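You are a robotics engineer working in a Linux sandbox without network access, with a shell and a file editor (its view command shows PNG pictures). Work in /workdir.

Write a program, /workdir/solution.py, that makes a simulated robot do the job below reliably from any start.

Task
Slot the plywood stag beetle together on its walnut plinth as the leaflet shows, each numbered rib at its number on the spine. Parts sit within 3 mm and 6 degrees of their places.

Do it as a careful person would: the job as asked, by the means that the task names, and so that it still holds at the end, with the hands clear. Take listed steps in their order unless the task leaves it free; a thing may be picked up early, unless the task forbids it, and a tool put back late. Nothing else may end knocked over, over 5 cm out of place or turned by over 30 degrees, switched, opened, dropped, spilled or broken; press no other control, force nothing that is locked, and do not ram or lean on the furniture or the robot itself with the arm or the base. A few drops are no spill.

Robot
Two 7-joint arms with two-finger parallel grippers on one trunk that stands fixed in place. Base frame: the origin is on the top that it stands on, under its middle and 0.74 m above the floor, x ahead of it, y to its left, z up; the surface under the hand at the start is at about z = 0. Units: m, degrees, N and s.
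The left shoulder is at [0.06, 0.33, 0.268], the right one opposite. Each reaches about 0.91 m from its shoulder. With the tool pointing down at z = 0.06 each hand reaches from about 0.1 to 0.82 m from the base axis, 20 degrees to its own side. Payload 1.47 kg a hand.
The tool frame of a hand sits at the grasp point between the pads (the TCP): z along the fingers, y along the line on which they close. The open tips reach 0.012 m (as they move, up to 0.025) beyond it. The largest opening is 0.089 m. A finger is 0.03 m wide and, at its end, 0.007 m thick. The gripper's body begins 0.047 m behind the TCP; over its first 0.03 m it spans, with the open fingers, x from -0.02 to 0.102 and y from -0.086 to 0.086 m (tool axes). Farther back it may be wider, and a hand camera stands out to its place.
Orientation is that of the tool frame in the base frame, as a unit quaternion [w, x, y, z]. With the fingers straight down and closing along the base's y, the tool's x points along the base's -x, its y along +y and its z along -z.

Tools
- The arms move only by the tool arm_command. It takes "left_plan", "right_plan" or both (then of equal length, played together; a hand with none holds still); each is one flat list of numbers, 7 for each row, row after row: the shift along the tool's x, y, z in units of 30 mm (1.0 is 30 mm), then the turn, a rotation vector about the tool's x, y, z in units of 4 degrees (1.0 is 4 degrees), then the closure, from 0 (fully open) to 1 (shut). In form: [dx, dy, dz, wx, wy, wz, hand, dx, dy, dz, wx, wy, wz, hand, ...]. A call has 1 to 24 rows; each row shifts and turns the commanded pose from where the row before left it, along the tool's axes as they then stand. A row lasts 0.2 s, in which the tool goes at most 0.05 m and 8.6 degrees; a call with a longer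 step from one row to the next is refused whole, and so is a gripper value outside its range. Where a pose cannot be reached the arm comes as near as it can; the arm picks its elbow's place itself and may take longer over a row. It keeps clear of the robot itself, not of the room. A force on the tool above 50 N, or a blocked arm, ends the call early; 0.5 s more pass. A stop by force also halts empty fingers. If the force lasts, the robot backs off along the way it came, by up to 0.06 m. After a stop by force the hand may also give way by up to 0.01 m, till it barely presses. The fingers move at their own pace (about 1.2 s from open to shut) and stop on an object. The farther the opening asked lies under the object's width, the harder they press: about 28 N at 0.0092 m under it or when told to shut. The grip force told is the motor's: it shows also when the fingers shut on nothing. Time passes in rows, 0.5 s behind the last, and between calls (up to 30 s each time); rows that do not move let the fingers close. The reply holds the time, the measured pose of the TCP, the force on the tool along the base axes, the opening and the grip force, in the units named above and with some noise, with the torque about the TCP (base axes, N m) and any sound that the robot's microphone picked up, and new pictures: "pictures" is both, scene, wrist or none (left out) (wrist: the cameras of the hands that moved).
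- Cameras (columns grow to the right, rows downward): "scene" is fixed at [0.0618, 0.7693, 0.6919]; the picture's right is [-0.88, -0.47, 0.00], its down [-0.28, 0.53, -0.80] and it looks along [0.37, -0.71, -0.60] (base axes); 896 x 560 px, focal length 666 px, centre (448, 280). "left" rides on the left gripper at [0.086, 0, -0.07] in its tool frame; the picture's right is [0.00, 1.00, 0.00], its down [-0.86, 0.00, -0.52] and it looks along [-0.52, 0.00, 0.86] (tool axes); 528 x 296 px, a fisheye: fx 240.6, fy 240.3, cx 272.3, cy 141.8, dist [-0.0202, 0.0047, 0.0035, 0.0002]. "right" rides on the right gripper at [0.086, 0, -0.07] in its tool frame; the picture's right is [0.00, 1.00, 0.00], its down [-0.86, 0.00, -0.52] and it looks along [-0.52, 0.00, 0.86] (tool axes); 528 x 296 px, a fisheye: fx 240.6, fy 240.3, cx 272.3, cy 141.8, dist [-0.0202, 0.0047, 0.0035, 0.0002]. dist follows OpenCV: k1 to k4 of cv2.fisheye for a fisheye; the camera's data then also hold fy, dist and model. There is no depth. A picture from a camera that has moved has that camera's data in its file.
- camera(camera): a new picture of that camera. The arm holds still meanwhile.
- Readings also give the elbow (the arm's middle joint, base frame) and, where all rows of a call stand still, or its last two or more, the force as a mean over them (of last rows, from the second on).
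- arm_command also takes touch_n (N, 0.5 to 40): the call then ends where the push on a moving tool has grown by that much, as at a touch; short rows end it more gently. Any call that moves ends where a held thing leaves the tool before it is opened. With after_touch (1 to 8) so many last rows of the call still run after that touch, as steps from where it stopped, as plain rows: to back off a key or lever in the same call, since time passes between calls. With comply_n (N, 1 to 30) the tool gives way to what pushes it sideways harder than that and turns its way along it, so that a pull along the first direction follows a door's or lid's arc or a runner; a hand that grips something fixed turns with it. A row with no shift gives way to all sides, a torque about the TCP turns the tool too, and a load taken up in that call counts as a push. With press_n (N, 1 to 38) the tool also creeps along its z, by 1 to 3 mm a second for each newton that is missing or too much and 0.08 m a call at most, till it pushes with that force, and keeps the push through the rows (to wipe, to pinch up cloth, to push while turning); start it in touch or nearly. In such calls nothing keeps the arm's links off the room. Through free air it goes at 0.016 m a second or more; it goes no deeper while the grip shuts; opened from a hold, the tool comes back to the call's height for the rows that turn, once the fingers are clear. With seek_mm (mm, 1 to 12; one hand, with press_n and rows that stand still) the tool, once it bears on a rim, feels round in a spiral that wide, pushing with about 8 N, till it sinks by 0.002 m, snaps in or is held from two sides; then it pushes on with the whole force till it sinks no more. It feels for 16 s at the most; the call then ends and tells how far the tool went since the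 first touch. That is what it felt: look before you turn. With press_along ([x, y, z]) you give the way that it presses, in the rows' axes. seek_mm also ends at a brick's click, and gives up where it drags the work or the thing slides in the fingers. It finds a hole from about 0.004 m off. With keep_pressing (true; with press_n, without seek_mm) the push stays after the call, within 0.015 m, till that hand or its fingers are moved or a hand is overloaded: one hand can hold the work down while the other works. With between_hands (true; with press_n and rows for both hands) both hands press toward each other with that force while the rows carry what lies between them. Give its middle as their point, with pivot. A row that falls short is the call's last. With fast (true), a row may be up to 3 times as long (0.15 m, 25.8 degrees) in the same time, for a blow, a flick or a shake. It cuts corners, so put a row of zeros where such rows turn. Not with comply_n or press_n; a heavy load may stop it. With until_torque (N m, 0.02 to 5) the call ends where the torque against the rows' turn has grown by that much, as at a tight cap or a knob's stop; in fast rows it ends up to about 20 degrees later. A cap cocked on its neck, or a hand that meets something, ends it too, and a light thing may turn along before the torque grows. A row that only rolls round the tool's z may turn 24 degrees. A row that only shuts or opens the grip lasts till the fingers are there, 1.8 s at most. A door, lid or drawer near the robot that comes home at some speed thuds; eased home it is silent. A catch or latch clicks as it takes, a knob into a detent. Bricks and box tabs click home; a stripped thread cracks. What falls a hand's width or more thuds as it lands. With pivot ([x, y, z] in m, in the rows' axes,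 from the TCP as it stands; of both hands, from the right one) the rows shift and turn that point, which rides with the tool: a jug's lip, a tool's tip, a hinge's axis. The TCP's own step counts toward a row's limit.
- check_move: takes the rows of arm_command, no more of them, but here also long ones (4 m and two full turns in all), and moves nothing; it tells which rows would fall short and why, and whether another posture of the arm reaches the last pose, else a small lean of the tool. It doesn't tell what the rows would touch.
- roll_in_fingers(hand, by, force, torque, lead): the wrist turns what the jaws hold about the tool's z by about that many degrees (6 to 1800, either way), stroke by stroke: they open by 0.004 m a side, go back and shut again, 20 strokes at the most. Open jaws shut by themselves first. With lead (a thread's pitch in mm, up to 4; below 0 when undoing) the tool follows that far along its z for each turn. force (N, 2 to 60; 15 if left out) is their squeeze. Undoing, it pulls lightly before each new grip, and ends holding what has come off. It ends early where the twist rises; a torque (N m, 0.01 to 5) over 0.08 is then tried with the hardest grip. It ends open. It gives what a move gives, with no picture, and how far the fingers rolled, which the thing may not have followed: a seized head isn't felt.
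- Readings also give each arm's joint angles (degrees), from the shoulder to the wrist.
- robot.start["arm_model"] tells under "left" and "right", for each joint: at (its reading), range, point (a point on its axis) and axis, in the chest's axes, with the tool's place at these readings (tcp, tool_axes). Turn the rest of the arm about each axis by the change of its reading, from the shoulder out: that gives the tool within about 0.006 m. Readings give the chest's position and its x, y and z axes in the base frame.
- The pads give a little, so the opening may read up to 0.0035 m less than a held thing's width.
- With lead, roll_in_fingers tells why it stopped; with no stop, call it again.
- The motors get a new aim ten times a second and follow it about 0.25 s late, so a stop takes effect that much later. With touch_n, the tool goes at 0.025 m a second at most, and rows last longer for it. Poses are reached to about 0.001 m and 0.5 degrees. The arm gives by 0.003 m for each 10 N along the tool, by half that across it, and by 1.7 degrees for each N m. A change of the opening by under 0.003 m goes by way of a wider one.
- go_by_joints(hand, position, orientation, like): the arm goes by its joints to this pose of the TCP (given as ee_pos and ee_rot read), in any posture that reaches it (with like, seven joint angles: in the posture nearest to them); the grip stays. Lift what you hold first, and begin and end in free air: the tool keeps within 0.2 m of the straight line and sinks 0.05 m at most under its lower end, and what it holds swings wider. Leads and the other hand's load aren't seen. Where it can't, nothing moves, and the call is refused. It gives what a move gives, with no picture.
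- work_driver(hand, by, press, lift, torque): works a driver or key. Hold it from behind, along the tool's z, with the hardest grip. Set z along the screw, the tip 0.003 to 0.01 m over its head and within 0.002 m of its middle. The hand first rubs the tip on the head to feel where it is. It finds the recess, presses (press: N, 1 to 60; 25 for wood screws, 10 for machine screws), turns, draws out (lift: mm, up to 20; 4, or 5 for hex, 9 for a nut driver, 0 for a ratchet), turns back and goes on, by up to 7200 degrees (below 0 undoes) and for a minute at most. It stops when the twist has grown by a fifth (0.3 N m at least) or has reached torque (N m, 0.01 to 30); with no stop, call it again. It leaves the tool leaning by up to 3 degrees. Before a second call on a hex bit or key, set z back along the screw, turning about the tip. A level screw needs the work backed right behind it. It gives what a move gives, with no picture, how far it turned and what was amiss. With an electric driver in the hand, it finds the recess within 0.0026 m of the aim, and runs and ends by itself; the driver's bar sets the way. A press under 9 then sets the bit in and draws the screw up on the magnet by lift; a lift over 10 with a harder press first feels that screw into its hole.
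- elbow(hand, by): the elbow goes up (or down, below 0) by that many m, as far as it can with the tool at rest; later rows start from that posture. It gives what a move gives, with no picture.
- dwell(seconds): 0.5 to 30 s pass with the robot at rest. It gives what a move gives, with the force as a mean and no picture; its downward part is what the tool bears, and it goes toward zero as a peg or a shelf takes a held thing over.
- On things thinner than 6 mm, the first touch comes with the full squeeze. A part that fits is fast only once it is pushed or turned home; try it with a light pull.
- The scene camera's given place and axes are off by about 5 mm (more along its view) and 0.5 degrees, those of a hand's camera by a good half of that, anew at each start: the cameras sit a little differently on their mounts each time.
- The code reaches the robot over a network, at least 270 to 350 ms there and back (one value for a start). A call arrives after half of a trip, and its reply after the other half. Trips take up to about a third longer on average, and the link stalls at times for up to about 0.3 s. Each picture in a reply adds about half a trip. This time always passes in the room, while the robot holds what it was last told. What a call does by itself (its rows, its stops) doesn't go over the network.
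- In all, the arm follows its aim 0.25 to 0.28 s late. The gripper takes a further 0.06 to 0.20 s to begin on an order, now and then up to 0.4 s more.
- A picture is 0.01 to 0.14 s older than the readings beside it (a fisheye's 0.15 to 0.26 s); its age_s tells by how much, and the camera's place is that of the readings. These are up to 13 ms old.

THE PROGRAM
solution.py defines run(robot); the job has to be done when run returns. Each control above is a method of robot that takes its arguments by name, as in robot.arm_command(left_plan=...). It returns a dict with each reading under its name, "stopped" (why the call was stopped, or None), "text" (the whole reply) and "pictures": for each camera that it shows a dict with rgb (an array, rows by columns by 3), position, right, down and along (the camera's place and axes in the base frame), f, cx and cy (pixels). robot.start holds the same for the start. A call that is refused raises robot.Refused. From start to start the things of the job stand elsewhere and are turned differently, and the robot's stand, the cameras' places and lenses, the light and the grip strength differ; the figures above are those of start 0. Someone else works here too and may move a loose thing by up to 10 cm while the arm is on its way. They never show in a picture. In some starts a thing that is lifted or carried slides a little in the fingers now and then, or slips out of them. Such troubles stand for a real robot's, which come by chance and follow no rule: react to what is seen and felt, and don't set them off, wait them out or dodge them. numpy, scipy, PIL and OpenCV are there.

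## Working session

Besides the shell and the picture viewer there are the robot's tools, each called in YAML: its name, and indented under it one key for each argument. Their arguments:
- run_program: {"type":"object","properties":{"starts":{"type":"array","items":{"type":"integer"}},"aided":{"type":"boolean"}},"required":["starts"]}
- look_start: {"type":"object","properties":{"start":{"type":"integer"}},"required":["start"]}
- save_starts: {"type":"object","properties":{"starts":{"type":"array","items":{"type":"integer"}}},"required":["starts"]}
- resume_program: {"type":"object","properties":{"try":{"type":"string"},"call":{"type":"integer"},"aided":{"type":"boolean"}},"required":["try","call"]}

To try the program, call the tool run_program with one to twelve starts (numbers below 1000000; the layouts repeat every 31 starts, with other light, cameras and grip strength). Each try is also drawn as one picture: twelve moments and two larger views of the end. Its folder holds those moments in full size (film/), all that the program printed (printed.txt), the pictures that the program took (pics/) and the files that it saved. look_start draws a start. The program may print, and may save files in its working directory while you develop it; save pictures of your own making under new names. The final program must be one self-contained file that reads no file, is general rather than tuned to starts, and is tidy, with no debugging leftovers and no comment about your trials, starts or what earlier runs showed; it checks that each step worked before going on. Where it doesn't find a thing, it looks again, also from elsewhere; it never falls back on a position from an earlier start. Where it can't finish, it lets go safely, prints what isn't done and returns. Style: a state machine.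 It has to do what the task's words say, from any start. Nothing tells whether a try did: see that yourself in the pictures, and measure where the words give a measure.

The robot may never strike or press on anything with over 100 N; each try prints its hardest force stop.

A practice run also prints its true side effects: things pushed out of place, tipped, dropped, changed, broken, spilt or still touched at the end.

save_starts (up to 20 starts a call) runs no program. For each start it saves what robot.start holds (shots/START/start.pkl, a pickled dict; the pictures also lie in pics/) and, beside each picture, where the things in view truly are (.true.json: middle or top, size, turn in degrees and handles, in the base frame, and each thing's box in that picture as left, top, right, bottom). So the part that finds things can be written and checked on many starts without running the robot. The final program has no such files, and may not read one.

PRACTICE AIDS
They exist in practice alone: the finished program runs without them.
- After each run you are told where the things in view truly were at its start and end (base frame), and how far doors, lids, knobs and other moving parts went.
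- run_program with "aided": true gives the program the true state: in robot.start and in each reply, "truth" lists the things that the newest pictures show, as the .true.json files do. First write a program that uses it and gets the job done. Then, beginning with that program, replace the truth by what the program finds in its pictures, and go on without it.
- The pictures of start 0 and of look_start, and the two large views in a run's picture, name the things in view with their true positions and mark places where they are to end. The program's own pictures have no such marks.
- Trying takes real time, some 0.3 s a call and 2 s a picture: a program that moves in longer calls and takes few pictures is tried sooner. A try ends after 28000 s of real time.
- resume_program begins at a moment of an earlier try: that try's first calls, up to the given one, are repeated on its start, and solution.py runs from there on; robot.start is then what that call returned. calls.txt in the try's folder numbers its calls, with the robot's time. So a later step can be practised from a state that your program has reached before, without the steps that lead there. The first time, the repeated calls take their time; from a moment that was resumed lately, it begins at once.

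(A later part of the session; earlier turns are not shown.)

```bash
cd /workdir; cat src/a_head.py src/b_shapes.py src/c_kit.py
```

```text
"""Slots the plywood stag beetle together on its plinth, in the leaflet's order.

Every thing is found by fitting its known shape to the hand cameras' pictures. Each part is picked,
checked in the fingers, pressed home under force control and looked at again before the next one.
Lengths are millimetres, angles degrees, poses 4x4 matrices in the base frame.
"""
import itertools
import math
from collections import Counter, namedtuple
from contextlib import contextmanager
from functools import lru_cache, partial

import cv2
import numpy as np
from scipy.spatial.transform import Rotation


# ---------------------------------------------------------------- poses

def shift(x=0.0, y=0.0, z=0.0):
    pose = np.eye(4)
    pose[:3, 3] = x, y, z
    return pose


def turn(x=0.0, y=0.0, z=0.0):
    """The pose of a rotation vector."""
    pose = np.eye(4)
    pose[:3, :3] = cv2.Rodrigues(np.radians([x, y, z]))[0]
    return pose


def inverse(pose):
    return np.linalg.inv(pose)


def apply(pose, points):
    return np.asarray(points, float) @ pose[:3, :3].T + pose[:3, 3]


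def rotation_vector(pose):
    return Rotation.from_matrix(pose[:3, :3]).as_rotvec(degrees=True)


def separation(a, b):
    """Distance and angle between two poses."""
    between = inverse(a) @ b
    return np.linalg.norm(between[:3, 3]), np.linalg.norm(rotation_vector(between))


def heading(pose):
    return math.degrees(math.atan2(pose[1, 0], pose[0, 0]))


def unit(vectors):
    return vectors / (np.linalg.norm(vectors, axis=-1, keepdims=True) + 1e-12)


def sin(angle):
    return math.sin(math.radians(angle))


def cos(angle):
    return math.cos(math.radians(angle))


def wrap(angle):
    return (angle + 180) % 360 - 180


DOWN = turn(y=180)
FEET = (60, 330), (60, -330)   # where the arms stand


# ---------------------------------------------------------------- solids

TABLE, PAPER, WALNUT, UNKNOWN = (135, 142, 145), (190, 182, 168), (85, 52, 30), (235, 235, 235)
PLY, SHADED_PLY, BURNT = (205, 170, 120), (135, 102, 55), (42, 22, 6)
RED, BLACK, GREY, YELLOW = (70, 20, 5), (33, 20, 8), (55, 45, 38), (190, 135, 15)


class Prism:
    """Closed loops (an outline and its holes) in the xy plane of a frame, extruded along its z."""

    def __init__(self, loops, thickness, frame, face, rim, spacing=3.0):
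        self.loops = [np.array(loop, float) for loop in loops]
        self.half, self.frame, self.face, self.rim = thickness / 2, frame, face, rim
        self.start = np.vstack(self.loops)
        self.side = np.vstack([np.roll(loop, -1, 0) - loop for loop in self.loops])
        self.low = np.r_[self.start.min(0), -self.half]
        self.high = np.r_[self.start.max(0), self.half]
        self.spacing = spacing

    def edges(self):
        """Points along the edges through the corners and around both faces, with the edges' directions."""
        points = [(*corner, w * self.half) for corner in self.start for w in (-0.4, 0.4)]
        tangents = [(0, 0, 1)] * len(points)
        for start, side in zip(self.start, self.side):
            length = np.linalg.norm(side)
            count = max(round(length / self.spacing), int(length > 1.5))
            for k in range(count):
                for w in (-self.half, self.half):
                    points.append((*(start + side * (k + 0.5) / count), w))
                    tangents.append((*side / length, 0))
        return apply(self.frame, points), np.array(tangents) @ self.frame[:3, :3].T

    def cast(self, origin, rays):
        """For rays in the prism's frame: which of them hit, how far away, and whether on a face."""
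        with np.errstate(divide="ignore", invalid="ignore"):
            a, b = (self.low - 0.01 - origin) / rays, (self.high + 0.01 - origin) / rays
            enter, leave = np.maximum(np.minimum(a, b).max(1), 0), np.maximum(a, b).min(1)
            index = np.flatnonzero(enter < leave)
            flat, enter, leave = rays[index, :2], enter[index], leave[index]
            offset = self.start - origin[:2]
            cross = flat @ (self.side[:, ::-1] * (1, -1)).T
            along = flat @ (offset[:, ::-1] * (-1, 1)).T / cross
            depth = (offset[:, 0] * self.side[:, 1] - offset[:, 1] * self.side[:, 0]) / cross
        crossing = (along >= 0) & (along < 1) & (depth > enter[:, None])
        on_face = crossing.sum(1) % 2 == 1
        depth = np.where(on_face, enter, np.where(crossing, depth, np.inf).min(1))
        hit = depth < leave
        return index[hit], depth[hit], on_face[hit]


class Ball:
    """A sphere that can stand among a thing's prisms."""

    def __init__(self, radius, frame, colour):
        self.radius, self.frame, self.face, self.rim = radius, frame, colour, colour
        self.low, self.high = np.full(3, -radius), np.full(3, radius)

    def edges(self):
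        return apply(self.frame, [(0, 0, self.radius)]), self.frame[None, :3, 0]

    def cast(self, origin, rays):
        square = (rays @ origin) ** 2 - origin @ origin + self.radius ** 2
        index = np.flatnonzero(square > 0)
        return index, -rays[index] @ origin - np.sqrt(square[index]), index >= 0


class Thing:
    """A rigid body of prisms, placed relative to what carries it (None: the table)."""

    glossy = False   # then only its hue tells where its edges are

    def __init__(self, name, prisms):
        self.name, self.prisms = name, prisms
        self.parent, self.local = None, None
        self.points, self.tangents = (np.vstack(column) for column in zip(*(p.edges() for p in prisms)))
        self.low, self.high = self.points.min(0), self.points.max(0)
        self.middle = (self.low + self.high) / 2
        self.radius = np.linalg.norm(self.high - self.middle) + 1

    @property
    def pose(self):
        return self.local if self.parent is None else self.parent.pose @ self.local

    @property
    def known(self):
        return self.local is not None and (self.parent is None or self.parent.known)

    @property
    def held(self):
        return self.parent is not None and not isinstance(self.parent, Thing)

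    @property
    def root(self):
        """The lowest thing of the stack that this one belongs to."""
        return self.parent.root if isinstance(self.parent, Thing) else self

    @property
    def centre(self):
        return apply(self.pose, self.middle)

    def contour(self, viewer):
        """Points, with directions, where a viewer at this place in the thing's frame may see an edge."""
        return self.points, self.tangents

    def attach(self, parent, pose):
        self.parent = parent
        self.local = pose if parent is None else inverse(parent.pose) @ pose


def rectangle(x, y, length, width, radius=0.0):
    corners = []
    for quarter, (sx, sy) in enumerate(((1, 1), (-1, 1), (-1, -1), (1, -1))):
        for angle in np.radians(90 * quarter + np.linspace(0, 90, 4 if radius else 1)):
            corners.append((x + sx * (length / 2 - radius) + radius * math.cos(angle),
                            y + sy * (width / 2 - radius) + radius * math.sin(angle)))
    return corners


def circle(x, y, radius):
    angles = np.linspace(0, 2 * math.pi, int(4 * radius), endpoint=False)
    return np.c_[x + radius * np.cos(angles), y + radius * np.sin(angles)]


def dome(width, height, base):
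    angles = np.radians(np.linspace(180, 0, 21))
    return np.c_[width / 2 * np.cos(angles), base + (height - base) * np.sin(angles)]


def mirrored(half):
    """A line symmetric about x = 0, from its half at positive x."""
    return [(-x, y) for x, y in half[::-1]] + list(half)


def notched(line, notches):
    """Cuts slots, each (x, floor), into a line that runs toward positive x."""
    line = np.array(line, float)
    for x, floor in notches:
        a, b = x - 3.15, x + 3.15
        rim_a, rim_b = np.interp((a, b), *line.T)
        slot = (a, rim_a), (a, floor), (b, floor), (b, rim_b)
        line = np.vstack([line[line[:, 0] < a], slot, line[line[:, 0] > b]])
    return line


def upright(bottom, top, face, rim):
    """A standing sheet of plywood between two lines: x along it, y through it, z up."""
    return [Prism([np.vstack([bottom, np.array(top)[::-1]])], 6, turn(x=90), face, rim)]


def lying(loops, low, high, face, rim, spacing=3.0):
    return Prism(loops, high - low, shift(z=(low + high) / 2), face, rim, spacing)


def tip_reach(gap):
    """How far the finger tips reach beyond the TCP at an opening."""
    return math.sqrt(55 ** 2 - (gap / 2 - 9) ** 2) - 30


@lru_cache(None)
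def hand_boxes(gap):
    """The hand as boxes (low corner, high corner) in the tool frame, at an opening."""
    inner, tip = gap / 2, tip_reach(gap)
    finger = [((-16, inner, tip - 7), (16, inner + 7, tip)),
              ((-16, inner, tip - 38), (16, inner + 11, tip - 7)),
              ((-19, inner, tip - 53), (19, inner + 22, tip - 38)),
              ((-20, inner / 2, -80), (20, min(inner + 49, 86), tip - 53))]
    other = [((low[0], -high[1], low[2]), (high[0], -low[1], high[2])) for low, high in finger]
    body = [((-20, -45, -77), (20, 45, -47)), ((-38, -52, -160), (38, 52, -77)),
            ((-60, -25, -120), (-38, 25, -85)), ((38, -16, -150), (106, 16, -72))]
    return np.array(finger + other + body, float)


# ---------------------------------------------------------------- the kit

Grasp = namedtuple("Grasp", "tool width cost")   # the tool's pose in the part's frame

SPINE = shift(5, 0, 46)   # the spine's place on the plinth
ACROSS = turn(z=90)
RACK_FLOOR = 6
LIGHTLY = 1.5   # newtons; much more ahead of the front legs would lever the tail out of the plinth
LEANS = range(-60, 61, 15)

# name: place along the plinth, foot from the middle, place in the rack
ARCHES = {"wide": (-72, 52, (63, 98)), "medium": (-6, 46, (-63, 102)), "narrow": (65, 40, (63, 58))}
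# number: place along the spine, width, height, depth of the slot, place in the rack
RIBS = {1: (-110, 44, 32, 13, (-63, -68)), 2: (-88, 68, 40, 17, (63, -62)),
        3: (-66, 84, 47, 20, (-63, 0)), 4: (-44, 94, 51, 22, (-63, 68)),
        5: (-22, 100, 53, 24, (63, 18)), 6: (0, 88, 51, 22, (-63, 34)),
        7: (26, 78, 44, 19, (63, -22)), 8: (48, 62, 40, 17, (-63, -34))}


class Seat(namedtuple("Seat", "base place stroke force", defaults=[3.5])):
    """A place for a part on a base, how far the part slides down into it, and how hard it may be pushed."""

    @property
    def pose(self):
        return self.base.pose @ self.place


class Part(Thing):
    """A piece of the model: where a rack holds it, its seat in the model, how it may be held."""

    def __init__(self, name, prisms, rack, place, goal, grasps, symmetry=180):
        super().__init__(name, prisms)
        self.parent, self.local, self.goal, self.grasps = rack, place, goal, grasps
        self.turns = [turn(z=angle) for angle in range(0, 360, symmetry)]   # that leave it looking the same
        self.rests = [np.eye(4)]
        self.stands = []   # seats in which it can be set down for a new grasp


def grasp(x, z, lean=0, cost=0.0, width=6, frame=np.eye(4)):
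    """A grasp from above with the middle of the finger tips at (x, z), leaning toward positive x."""
    tool = frame @ shift(x, 0, z) @ turn(y=lean) @ DOWN @ shift(z=-tip_reach(width))
    return Grasp(tool, width, cost + abs(lean) / 10)


def corner_grasp(x, z, lean, width=6, frame=np.eye(4)):
    """A leaning grasp with the lower corner of the finger tips at (x, z)."""
    return grasp(x - math.copysign(16 * cos(lean), lean), z + 16 * abs(sin(lean)), lean, 0, width, frame)


def beside_slot(z, floor):
    """Grasps that leave the middle of a cross piece free for the spine."""
    return [grasp(side * (5 + 16 * cos(lean)), max(z, floor + 2 + 16 * sin(lean)), side * lean)
            for side in (1, -1) for lean in range(0, 61, 15)]


def make_plinth():
    holes = [rectangle(x, side * foot, 6.3, 10.3) for x, foot, _ in ARCHES.values() for side in (1, -1)]
    holes.append(rectangle(-5, -63, 40.3, 6.3))
    return Thing("plinth", [lying([rectangle(0, 0, 228, 154, 8)], 0, 12, BLACK, BLACK, 10),
                            lying([rectangle(0, 0, 220, 146, 8), *holes], 12, 24, WALNUT, BURNT, 6)])


class Rack(Thing):
    """A board with slots, each (x, y, length). Blurred by shadows, these are drawn but not used as edges."""

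    def __init__(self, name, slots):
        outline = rectangle(0, 0, 260, 250, 10)
        super().__init__(name, [lying([outline], 0, 16, PLY, BURNT, 6)])
        holes = [rectangle(x, y, length + 0.6, 6.4) for x, y, length in slots]
        self.prisms, self.slots = [lying([outline, *holes], 0, 16, PLY, BURNT)], slots

    def stands(self, part):
        foot = np.ptp(part.points[part.points[:, 2] < 10, 0])
        return [Seat(self, shift(x, y, RACK_FLOOR), 10) for x, y, length in self.slots if length > foot - 0.5]


def make_leaflet():
    """The board that leans back from its foot, which runs along y."""
    return Thing("leaflet", [Prism([rectangle(152, 0, 304, 424)], 3, turn(y=-61), PAPER, PAPER, 12)])


def make_arch(name, rack, plinth):
    x, foot, seat = ARCHES[name]
    under = [(16, 34), (16, 41.5), (foot - 11.5, 49), (foot - 5, 19), (foot - 5, 0), (foot + 5, 0)]
    over = [(16, 58), (16, 50.5), (foot - 11, 58.7), (foot - 4.7, 56), (foot + 5, 17.5)]
    top = mirrored([(3.15, 46), (3.15, 58), *over])
    return Part(name + " leg arch", upright(mirrored(under), top, BLACK, BLACK), rack, shift(*seat, RACK_FLOOR),
                Seat(plinth, shift(x, 0, 12) @ ACROSS, 12), [grasp(0, 37, lean) for lean in LEANS])


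def make_spine(rack, plinth):
    bottom = [(-127, 28), (-113, 11), (-91, 0), (91, 0), (126, 33)]
    top = [(-122, 41), (-114, 47), (-107, 52), (-92, 57), (-85, 60), (-70, 64.5), (-63, 67), (-48, 69.5),
           (-41, 71), (-26, 72.5), (-19, 72.5), (-4, 71), (4, 70), (12, 65), (16, 63), (30, 63), (44, 61),
           (51, 58), (58, 56), (62, 46), (81.9, 46), (82, 66), (110, 66), (110.1, 46), (126, 46)]
    bottom = notched(bottom, [(x - SPINE[0, 3], 12) for x, _, _ in ARCHES.values()])
    top = notched(top, [(x, 26 + depth) for x, _, _, depth, _ in RIBS.values()] + [(72, 34), (96, 59)])
    return Part("spine", upright(bottom, top, SHADED_PLY, BURNT), rack, shift(2, 100, RACK_FLOOR),
                Seat(plinth, SPINE, 24), [grasp(-8, 44, lean) for lean in LEANS], 360)


def make_rib(number, rack, spine):
    x, width, height, depth, seat = RIBS[number]
    bottom = notched([(-width / 2, 0), (width / 2, 0)], [(0, depth)])
    top = notched(dome(width, height, 3.5), [(-20, 21), (20, 21)] if 2 <= number <= 5 else [])
    colour = RED if number <= 6 else BLACK
    return Part(f"rib {number}", upright(bottom, top, colour, colour), rack, shift(*seat, RACK_FLOOR),
                Seat(spine, shift(x, 0, 26) @ ACROSS, height - 4), beside_slot(max(height - 27, 14.5), 10))


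def make_neck(spine):
    bottom = notched(mirrored([(14, 0), (24, 12)]), [(0, 12)])
    return Part("neck", upright(bottom, mirrored([(24, 24)]), SHADED_PLY, BURNT), None, None,
                Seat(spine, shift(72, 0, 22) @ ACROSS, 24), beside_slot(9, 0))


def make_rail(side, rack, spine):
    bottom = notched([(-45, 0), (45, 0)], [(x, 6) for x in (-33, -11, 11, 33)])
    grasps = [grasp(-11, 33), grasp(-24, 30, -19), corner_grasp(5, 29.5, 15), corner_grasp(1.5, 28, 30),
              corner_grasp(-2, 28.5, 45), corner_grasp(-2, 28.5, -45)]
    return Part(f"{'left' if side > 0 else 'right'} wing rail", upright(bottom, dome(90, 40, 7), SHADED_PLY, BURNT),
                rack, shift(-62 * side, 55, RACK_FLOOR), Seat(spine, shift(-55, 20 * side, 41), 34), grasps)


def make_head(rack, spine):
    half = [(-32, 19), (-29.5, 24.5), (-24, 27), (27, 27), (32, 25.5), (35, 22), (52, 29), (74, 25.5), (88, 11),
            (88, 5), (81, 5), (70.5, 18), (66.5, 18.5), (63.5, 11.5), (60, 11.5), (55, 20.5), (52, 20.5), (36, 13)]
    outline = half + [(x, -y) for x, y in half[::-1]]
    holes = [rectangle(0, 0, 28.3, 6.3), circle(24, 15, 2.7), circle(24, -15, 2.7)]
    return Part("head", [lying([outline, *holes], 0, 6, GREY, BLACK)], rack, shift(-58, -72, 26),
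                Seat(spine, shift(96, 0, 46), 20, LIGHTLY), [grasp(12, -3, lean, width=54) for lean in LEANS], 360)


class Eye(Part):
    """A domed bead on a stem."""

    glossy = True

    def __init__(self, side, head):
        solids = [lying([circle(0, 0, 2.5)], 0, 5, YELLOW, YELLOW), lying([circle(0, 0, 6.5)], 5, 13.5, YELLOW, YELLOW),
                  Ball(6.5, shift(z=13.5), YELLOW)]
        grasps = [grasp(x, 8, 0, x / 8, 13) for x in (0, 7, 10.5)]
        grasps += [corner_grasp(x, 6.8, lean, 13) for x, lean in ((6, 15), (3, 30), (1, 45))]
        super().__init__(f"{'left' if side > 0 else 'right'} eye", solids, None, None,
                         Seat(head, shift(24, 15 * side, 1), 5, LIGHTLY), grasps, 20)

    def contour(self, viewer):
        sight = unit(viewer - (0, 0, 13.5))
        side = unit(np.cross((0, 0, 1), sight))
        normals = circle(0, 0, 6.5) / 6.5 @ (side, np.cross(sight, side))
        normals = normals[normals[:, 2] > 0]
        flanks = [sign * radius * side + (0, 0, z) for sign in (1, -1)
                  for radius, heights in ((2.5, (1, 2.5, 4)), (6.5, (6, 7.5, 9, 10.5, 12))) for z in heights]
        rims = self.points[:, 2] < 6
        return (np.vstack([6.5 * normals + (0, 0, 13.5), flanks, self.points[rims]]),
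                np.vstack([np.cross(sight, normals), [(0, 0, 1)] * len(flanks), self.tangents[rims]]))


def make_plate(rack, plinth):
    prisms = upright(mirrored([(20, 0), (20, 12), (38, 12)]), mirrored([(38, 32)]), SHADED_PLY, BURNT)
    grasps = [corner_grasp(x, 14, lean, 76, turn(z=-90)) for x, lean in ((27, 0), (24, 10), (18, 20), (10, 35), (3, 50))]
    return Part("title plate", prisms, rack, shift(-62, 10, RACK_FLOOR),
                Seat(plinth, shift(-5, -63, 12), 12), grasps, 360)


def make_feeler(rack, spine):
    under = [(13, 0), (13, 4), (29.5, 8), (41, 23), (45, 25), (46.5, 29)]
    over = [(13, 14), (13, 10.3), (26, 13.4), (36.4, 27), (37, 32), (41.5, 33.8), (45, 32)]
    prisms = upright(notched(mirrored(under), [(0, 7)]), mirrored(over), BLACK, BLACK)
    grasps = [grasp(side * 38, 14.5 + lean / 4, side * lean) for side in (1, -1) for lean in (0, 15, 30)]
    return Part("feeler", prisms, rack, shift(63, -102, RACK_FLOOR),
                Seat(spine, shift(96, 0, 52) @ ACROSS, 14, LIGHTLY), grasps)


class Kit:
    """All that stands on the table; the parts are listed in the leaflet's order."""

    def __init__(self):
        slots = [(*seat, 2 * foot + 10) for _, foot, seat in ARCHES.values()]
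        slots += [(*seat, width) for _, width, _, _, seat in RIBS.values()] + [(63, -102, 64), (-63, -102, 48)]
        ribs = Rack("rack of the ribs", slots)
        rest = Rack("rack of the spine", [(-3, 100, 214), (62, 55, 90), (-62, 55, 90), (-62, 10, 40), (50, 5, 5), (95, 5, 5)])
        self.plinth, self.racks, self.leaflet = make_plinth(), [ribs, rest], make_leaflet()
        self.spine = spine = make_spine(rest, self.plinth)
        self.neck, self.head = make_neck(spine), make_head(rest, spine)
        self.eyes = [Eye(1, self.head), Eye(-1, self.head)]
        self.parts = [*(make_arch(name, ribs, self.plinth) for name in ARCHES), spine,
                      *(make_rib(number, ribs, spine) for number in RIBS), self.neck,
                      make_rail(1, rest, spine), make_rail(-1, rest, spine), self.head, *self.eyes,
                      make_plate(rest, self.plinth), make_feeler(ribs, spine)]
        for part in self.parts:
            part.stands = ribs.stands(part) + rest.stands(part)
        spine.stands, self.head.stands = [Seat(rest, spine.local, 10)], [Seat(rest, self.head.local, 0)]
        for eye in self.eyes:
            eye.stands = [Seat(rest, shift(x, y, 11), 5) for x, y, _ in rest.slots[-2:]]

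    def things(self):
        return [thing for thing in (self.plinth, *self.racks, self.leaflet, *self.parts) if thing.known]

    def resting(self, but=None):
        """The things that no hand holds."""
        return [thing for thing in self.things() if not thing.held and thing is not but]

    def on(self, carrier):
        return [part for part in self.parts if part.parent is carrier and part.known]

    def stack(self, thing):
        """A thing and all that it carries."""
        return [thing, *(carried for part in self.on(thing) for carried in self.stack(part))]

    def vacant(self, part, seat):
        others = [other for other in self.resting(part) if isinstance(other, Part)]
        return distance_to(others, apply(seat.pose, part.points)).min() > 5

    @contextmanager
    def imagining(self, parts):
        """For the while, takes these parts to be in their places."""
        before = [(part.parent, part.local) for part in parts]
        for part in parts:
            part.parent, part.local = part.goal.base, part.goal.place
        yield
        for part, state in zip(parts, before):
            part.parent, part.local = state
```

```bash
cd /workdir; cat src/d_vision.py src/e_survey.py
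```

```text
# ---------------------------------------------------------------- cameras and model fitting

CAMERA_MOUNT = shift(86, 0, -70) @ turn(y=-31.1) @ turn(z=90)
LENS_ANGLE = 1.06   # radians from the axis within which the fisheye shows a picture
HUE = 1.6 * (np.eye(3) - 1 / 3)   # takes the grey, and with it the shadows on the table, out of a colour


def post(pose, width, height):
    return pose, Thing("post", [lying([rectangle(0, 0, width, width, width / 2.1)], 0, height, UNKNOWN, UNKNOWN, 30)])


POSTS = [*(post(shift(*foot), 126, 340) for foot in FEET), post(shift(), 120, 110), post(shift(22) @ turn(y=-12), 60, 700)]


@lru_cache(None)
def hand_shape(gap):
    """The hand, a little enlarged, as something that hides things from a camera."""
    return Thing("hand", [lying([rectangle(*(low + high)[:2] / 2, *(high - low)[:2] + (4, 1))],
                                low[2], high[2] + 2, None, None) for low, high in hand_boxes(gap)[:-1]])


class View:
    """A hand camera's picture, with where both hands were when it was taken."""

    def __init__(self, arm, picture, hands):
        self.arm, self.tool, self.hands = arm, arm.pose, hands
        self.image = picture["rgb"].astype(np.float32)
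        self.focal = np.array([picture["f"], picture["fy"]])
        self.centre = np.array([picture["cx"], picture["cy"]])
        self.distortion = np.r_[picture["dist"][::-1], 1]

    @property
    def pose(self):
        return self.tool @ self.arm.camera.local

    def project(self, points):
        seen = apply(inverse(self.pose), points)
        radius = np.hypot(seen[..., 0], seen[..., 1]) + 1e-9
        angle = np.minimum(np.arctan2(radius, seen[..., 2]), 1.5)
        scale = angle * np.polyval(self.distortion, angle ** 2) / radius
        return seen[..., :2] * scale[..., None] * self.focal + self.centre

    def rays(self, pixels):
        flat = (pixels - self.centre) / self.focal
        bent = np.linalg.norm(flat, axis=-1, keepdims=True) + 1e-9
        angle = bent
        for _ in range(3):
            angle = bent / np.polyval(self.distortion, angle ** 2)
        return np.concatenate([flat / bent * np.sin(angle), np.cos(angle)], -1) @ self.pose[:3, :3].T

    def shows(self, pixels, margin=3, widest=LENS_ANGLE):
        """Which pixels lie in the lens's circle and above the gripper's body."""
        angle = np.linalg.norm((pixels - self.centre) / self.focal, axis=-1)
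        last = np.array(self.image.shape[1::-1]) - (1, 24) - margin
        return (angle < widest) & (pixels > margin).all(-1) & (pixels < last).all(-1)

    def colours(self, pixels):
        pixels = pixels.astype(np.float32)
        return cv2.remap(self.image, pixels[..., 0], pixels[..., 1], cv2.INTER_CUBIC, borderMode=cv2.BORDER_REPLICATE)

    def render(self, pixels, things):
        """What the pixels should show: distance and colour (NaN on the hands, UNKNOWN off the table)."""
        origin, rays = self.pose[:3, 3], self.rays(pixels.reshape(-1, 2))
        depth = np.full(len(rays), np.inf)
        colour = np.where(rays[:, 2:] < -0.3, TABLE, UNKNOWN).astype(float)
        robot = [(tool, hand_shape(round(gap))) for tool, gap in self.hands] + POSTS
        for pose, thing in [(thing.pose, thing) for thing in things] + robot:
            toward = apply(pose, thing.middle) - origin
            near = np.flatnonzero(toward @ toward - np.maximum(rays @ toward, 0) ** 2 < thing.radius ** 2)
            for prism in thing.prisms if len(near) else ():
                into = inverse(pose @ prism.frame)
                index, distance, on_face = prism.cast(apply(into, origin), rays[near] @ into[:3, :3].T)
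                nearer = distance < depth[near[index]]
                index = near[index[nearer]]
                depth[index] = distance[nearer]
                colour[index] = np.where(on_face[nearer, None], prism.face, prism.rim) if prism.face else np.nan
        return depth.reshape(pixels.shape[:-1]), colour.reshape(*pixels.shape[:-1], 3)


class Edges:
    """A thing's visible edge points in one view, each with how well the picture matches across the edge."""

    STEP, SPAN = 0.5, 6   # a profile has 2 * SPAN + 1 samples, STEP pixels apart

    def __init__(self, view, thing, things, reach):
        self.view, self.thing = view, thing
        contour, tangents = thing.contour(apply(inverse(thing.pose), view.pose[:3, 3]))
        points = apply(thing.pose, contour)
        pixels = view.project(points)
        along = view.project(points + tangents @ thing.pose[:3, :3].T) - pixels
        distance = np.linalg.norm(points - view.pose[:3, 3], axis=1)
        keep = np.flatnonzero(view.shows(pixels, 5) & (np.linalg.norm(along, axis=1) * distance > 60))
        keep = keep[view.render(pixels[keep], things)[0] > distance[keep] - 0.7]
        normals = unit(along[keep])[:, ::-1] * (1, -1)
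        expected = view.render(self.across(pixels[keep], normals, 4 * self.SPAN + 1.5, self.STEP / 4), things)[1]
        unknown = (expected[..., 2] == UNKNOWN[2]).any(1)
        middle = expected.shape[1] // 2
        contrast = np.linalg.norm(expected[:, middle + 1] - expected[:, middle - 2], axis=1)
        usable = (contrast > 35) & ~np.isnan(expected).any((1, 2))
        keep = keep[usable]
        self.points, self.pixels, self.normals = contour[keep], pixels[keep], normals[usable]
        self.reach = round(reach / self.STEP)
        self.scores = np.zeros((0, 2 * self.reach + 1))
        if len(keep):
            expected = expected[usable].reshape(len(keep), -1, 4, 3).mean(2)
            seen = view.colours(self.across(self.pixels, self.normals, self.SPAN + self.reach, self.STEP))
            self.scores = self.correlate(expected @ HUE, seen @ HUE, np.zeros(len(keep), bool))
            if not thing.glossy:
                self.scores = np.maximum(self.scores, self.correlate(expected, seen, unknown[usable]))

    @staticmethod
    def across(pixels, normals, count, step):
        return pixels[:, None] + normals[:, None] * (np.arange(-count, count + 0.1) * step)[:, None]

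    @staticmethod
    def correlate(expected, seen, unknown):
        """Normalised correlation of the colour slopes; against an unknown background, of either sign."""
        pattern = np.diff(cv2.GaussianBlur(expected, (9, 1), 1.5, borderType=cv2.BORDER_REPLICATE), axis=1)
        pattern[unknown] = pattern[unknown].mean(2, keepdims=True)
        strength = np.sqrt((pattern ** 2).sum((1, 2)))[:, None]
        windows = np.lib.stride_tricks.sliding_window_view(np.diff(seen, axis=1), pattern.shape[1], axis=1)
        channels = np.einsum("nsck,nkc->nsc", windows, pattern)
        product = np.where(unknown[:, None], np.sqrt(3 * (channels ** 2).sum(2)), channels.sum(2))
        floor = np.where(unknown[:, None], 6, 3 + 0.12 * strength)
        return product / strength / np.sqrt((windows ** 2).sum((2, 3)) + floor ** 2)

    def offsets(self):
        """How far the edges have moved across themselves since the profiles were taken, in pixels."""
        return ((self.view.project(apply(self.thing.pose, self.points)) - self.pixels) * self.normals).sum(1)


class Fit:
    """Moves the free things (or cameras) until the edges of the watched things match the views.

    free maps each to its uncertainty: shifts along and turns about axes through its middle, which are
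    its own if another thing carries it, and else those of the table or the hand.
    """

    def __init__(self, views, things, watched, free):
        self.views, self.things, self.watched = views, things, watched
        self.origins = {body: body.local for body in free}
        self.sigma = np.concatenate(list(free.values())).astype(float)
        self.axes = np.flatnonzero(self.sigma)
        self.value = np.zeros(len(self.axes))   # in units of the uncertainty
        self.agreement = {}

    def place(self, value):
        twists = np.zeros(len(self.sigma))
        twists[self.axes] = value * self.sigma[self.axes]
        for (body, origin), twist in zip(self.origins.items(), twists.reshape(-1, 6)):
            frame = origin @ shift(*body.middle)
            frame = frame if isinstance(body.parent, Thing) else shift(*frame[:3, 3])
            body.local = frame @ shift(*twist[:3]) @ turn(*twist[3:]) @ inverse(frame) @ origin

    def undo(self):
        self.place(0 * self.value)

    def run(self, reaches=(6, 2)):
        for number, reach in enumerate(reaches):
            edges = [Edges(view, thing, self.things, reach) for view in self.views for thing in self.watched]
            scores = np.vstack([e.scores for e in edges])
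            owners = np.repeat([self.watched.index(e.thing) for e in edges], [len(e.scores) for e in edges])
            slopes = np.zeros((len(scores), len(self.axes)))
            for axis, nudge in enumerate(0.01 * np.eye(len(self.axes))):
                self.place(self.value + nudge)
                slopes[:, axis] = np.concatenate([e.offsets() for e in edges]) / 0.01
            step = self.search(scores, slopes) if number == 0 and reach > 2 else 0 * self.value
            step, matched = self.polish(scores, slopes, step)
            self.value = self.value + step
            self.place(self.value)
            self.agreement = {thing: matched[owners == k] for k, thing in enumerate(self.watched)}
        return self

    def search(self, scores, slopes):
        """The step with the best total score, by ever finer random sampling."""
        random, best = np.random.default_rng(0), 0 * self.value
        rows = np.arange(0, len(scores), 1 + len(scores) // 400)
        if not len(rows):
            return best
        for spread, blur in ((1.2, 2.5), (0.5, 1.5), (0.2, 1), (0.07, 0.5)):
            merit = cv2.GaussianBlur(np.clip(scores[rows], 0, 1) ** 2, (13, 1), blur)
            merit = np.pad(merit, ((0, 0), (1, 1)), constant_values=0.05)
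            trials = np.vstack([best, best + spread * random.standard_normal((1500, len(best)))])
            columns = np.rint(trials @ slopes[rows].T / Edges.STEP).astype(int) + merit.shape[1] // 2
            total = merit[np.arange(len(rows)), np.clip(columns, 0, merit.shape[1] - 1)].mean(1)
            best = trials[np.argmax(total - 0.003 * ((trials + self.value) ** 2).sum(1))]
        return best

    def polish(self, scores, slopes, step):
        """Robust least squares on the nearest peaks of the scores; also tells which edges then match."""
        before, peak, after = scores[:, :-2], scores[:, 1:-1], scores[:, 2:]
        columns = np.arange(peak.shape[1]) - peak.shape[1] // 2
        places = (columns + 0.5 * (after - before) / np.maximum(2 * peak - before - after, 1e-6)) * Edges.STEP
        places = np.where((peak > before) & (peak >= after) & (peak > 0.5), places, 99)
        rows = np.arange(len(scores))
        for tolerance in (1.5, 1.0, 0.6, 0.5, 0.5):
            misses = places - (slopes @ step)[:, None]
            nearest = np.abs(misses).argmin(1)
            miss = misses[rows, nearest]
            weight = peak[rows, nearest] ** 2 / (1 + (miss / tolerance) ** 2) ** 2 * (np.abs(miss) < 3)
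            normal = slopes.T @ (weight[:, None] * slopes) + np.eye(len(step))
            step = step + np.linalg.solve(normal, slopes.T @ (weight * miss) - self.value - step)
        return step, np.abs(miss) < 1

    def support(self, *things):
        """The share of these things' expected edges that the views really show."""
        matched = np.concatenate([self.agreement[thing] for thing in things or self.watched])
        return matched.sum() / (len(matched) + 2)

    def denies(self, thing, share):
        """Whether clearly less than this share of a thing's expected edges shows."""
        matched = self.agreement[thing]
        return matched.sum() + 2 < share * len(matched)

    def evidence(self):
        """The edges that show, less a penalty for those that should and do not."""
        matched = np.concatenate(list(self.agreement.values()))
        return matched.sum() - 1.5 * (~matched).sum()


# ---------------------------------------------------------------- finding things without a guess

CELL = 4
GRID = np.stack(np.meshgrid(np.arange(-200, 690, CELL), np.arange(-800, 840, CELL), indexing="ij"), -1).astype(float)


def tones(view):
    """Per pixel, as logarithms relative to the table: lightness, red over green, green over blue."""
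    log = np.log(cv2.GaussianBlur(view.image, (3, 3), 0.7) + 6)
    tone = np.dstack([log[..., 1], log[..., 0] - log[..., 1], log[..., 1] - log[..., 2]])
    pixels = view.project(np.insert(GRID[75:180:3, 85:325:3], 2, 0, -1))
    column, row = pixels[view.shows(pixels)].astype(int).T
    table = tone[row, column]
    table = table[(table[:, 0] > 4.1) & (table[:, 1] + table[:, 2] < 0.12)]
    return np.moveaxis(tone - (np.median(table, axis=0) if len(table) else (5, -0.05, -0.03)), -1, 0)


def is_ply(light, red, yellow):
    return (red + yellow > 0.35) & (light > -0.15)


def is_walnut(light, red, yellow):
    return (red + yellow > 0.3) & (light < -0.15) & (light > -1.5) & (red > 0.22) & (red < 0.85)


def is_paper(light, red, yellow):
    return (red + yellow > 0.08) & (red < 0.4) & (light > -0.1)


def is_yellow(light, red, yellow):
    return (yellow > 0.6) & (light > -0.6) & (red < 0.7)


def is_wood(light, red, yellow):
    return (red + yellow > 0.3) & (light > -1.7) & (red < 0.75)


def is_red(light, red, yellow):
    return red > 0.6


def is_black(light, red, yellow):
    return light < -0.65


LOOKS_LIKE = {YELLOW: is_yellow, SHADED_PLY: is_wood, RED: is_red, BLACK: is_black, GREY: is_black}


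class Chart:
    """Views laid over a plan of the table, leaving out the hands and the things already known."""

    def __init__(self, views, things):
        self.views, self.layers = views, {}
        self.clear = [self.background(view, things) for view in views]

    @staticmethod
    def background(view, things):
        height, width = view.image.shape[:2]
        pixels = np.stack(np.meshgrid(np.arange(0.5, width, 2), np.arange(0.5, height, 2)), -1)
        clear = view.shows(pixels, 3, 1.0) & np.isinf(view.render(pixels, things)[0])
        return cv2.erode(cv2.resize(clear.astype(np.uint8), (width, height)), np.ones((5, 5))) > 0

    def shares(self, kind, points, unseen=0.0):
        """For an array of rows of points, the share of the views that show this kind of colour there.

        Near views count most.
        """
        votes, counts = 0.01 * unseen, 0.01
        if kind not in self.layers:
            self.layers[kind] = [np.dstack([kind(*tones(view)) & clear, clear]).astype(np.float32)
                                 for view, clear in zip(self.views, self.clear)]
        for view, layers in zip(self.views, self.layers[kind]):
            layers = cv2.remap(layers, view.project(points).astype(np.float32), None, cv2.INTER_LINEAR)
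            weight = (430 / np.linalg.norm(points - view.pose[:3, 3], axis=-1)) ** 4
            votes, counts = votes + weight * layers[..., 0], counts + weight * layers[..., 1]
        return votes / counts

    def plan(self, kind, height, unseen=0.0):
        return self.shares(kind, np.insert(GRID, 2, height, -1), unseen)

    def covered(self, kind, part, pose):
        """How much of a part at this pose has a colour that nothing known explains."""
        return self.shares(kind, apply(pose, 0.8 * part.points + 0.2 * part.middle)[None]).mean()

    @staticmethod
    def peaks(score, apart, count):
        for _ in range(count):
            cell = np.unravel_index(score.argmax(), score.shape)
            if score[cell] > 0.02:
                yield cell
            score = np.where(np.linalg.norm(GRID - GRID[cell], axis=-1) < apart, 0, score)

    def rectangles(self, kind, thing, count):
        """The poses at which the top of a slab stands out best."""
        plan, angles, scores = self.plan(kind, thing.high[2], 0.3), range(-90, 90, 5), []
        offsets = CELL * np.stack(np.mgrid[-52:53, -52:53], -1)
        for angle in angles:
            outside = (np.abs(offsets @ about_z(angle)[:2, :2]) - thing.high[:2]).max(-1)
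            zones = outside < 0, (outside < 0) & (outside > -20), (outside > 0) & (outside < 20)
            kernel = sum(weight * zone / zone.sum() for weight, zone in zip((0.5, 0.5, -0.7), zones))
            scores.append(cv2.filter2D(plan, -1, kernel, borderType=cv2.BORDER_CONSTANT))
        best = np.argmax(scores, axis=0)
        return [shift(*GRID[cell]) @ turn(z=angles[best[cell]]) for cell in self.peaks(np.max(scores, 0), 150, count)]

    def leaflet_foot(self):
        """The middle of the line behind which paper begins."""
        plan = self.plan(is_paper, 0) * (GRID[..., 0] > 400) * (np.abs(GRID[..., 1]) < 560)
        kernel = np.outer([-1] * 5 + [0] + [1] * 5, np.ones(434 // CELL))
        return [shift(*GRID[cell]) for cell in self.peaks(cv2.filter2D(plan, -1, kernel), 60, 3)]

    def spots(self, kind, part, count):
        """Places where a lone patch of about the part's size shows, the plainest first."""
        plan, radius = self.plan(kind, 10), part.high[0] / CELL
        score = cv2.GaussianBlur(plan, (0, 0), 1 + radius / 3) - 2.5 * cv2.GaussianBlur(plan, (0, 0), 6 + radius)
        return [GRID[cell] for cell in self.peaks(score, 12 + part.high[0], count)]
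```

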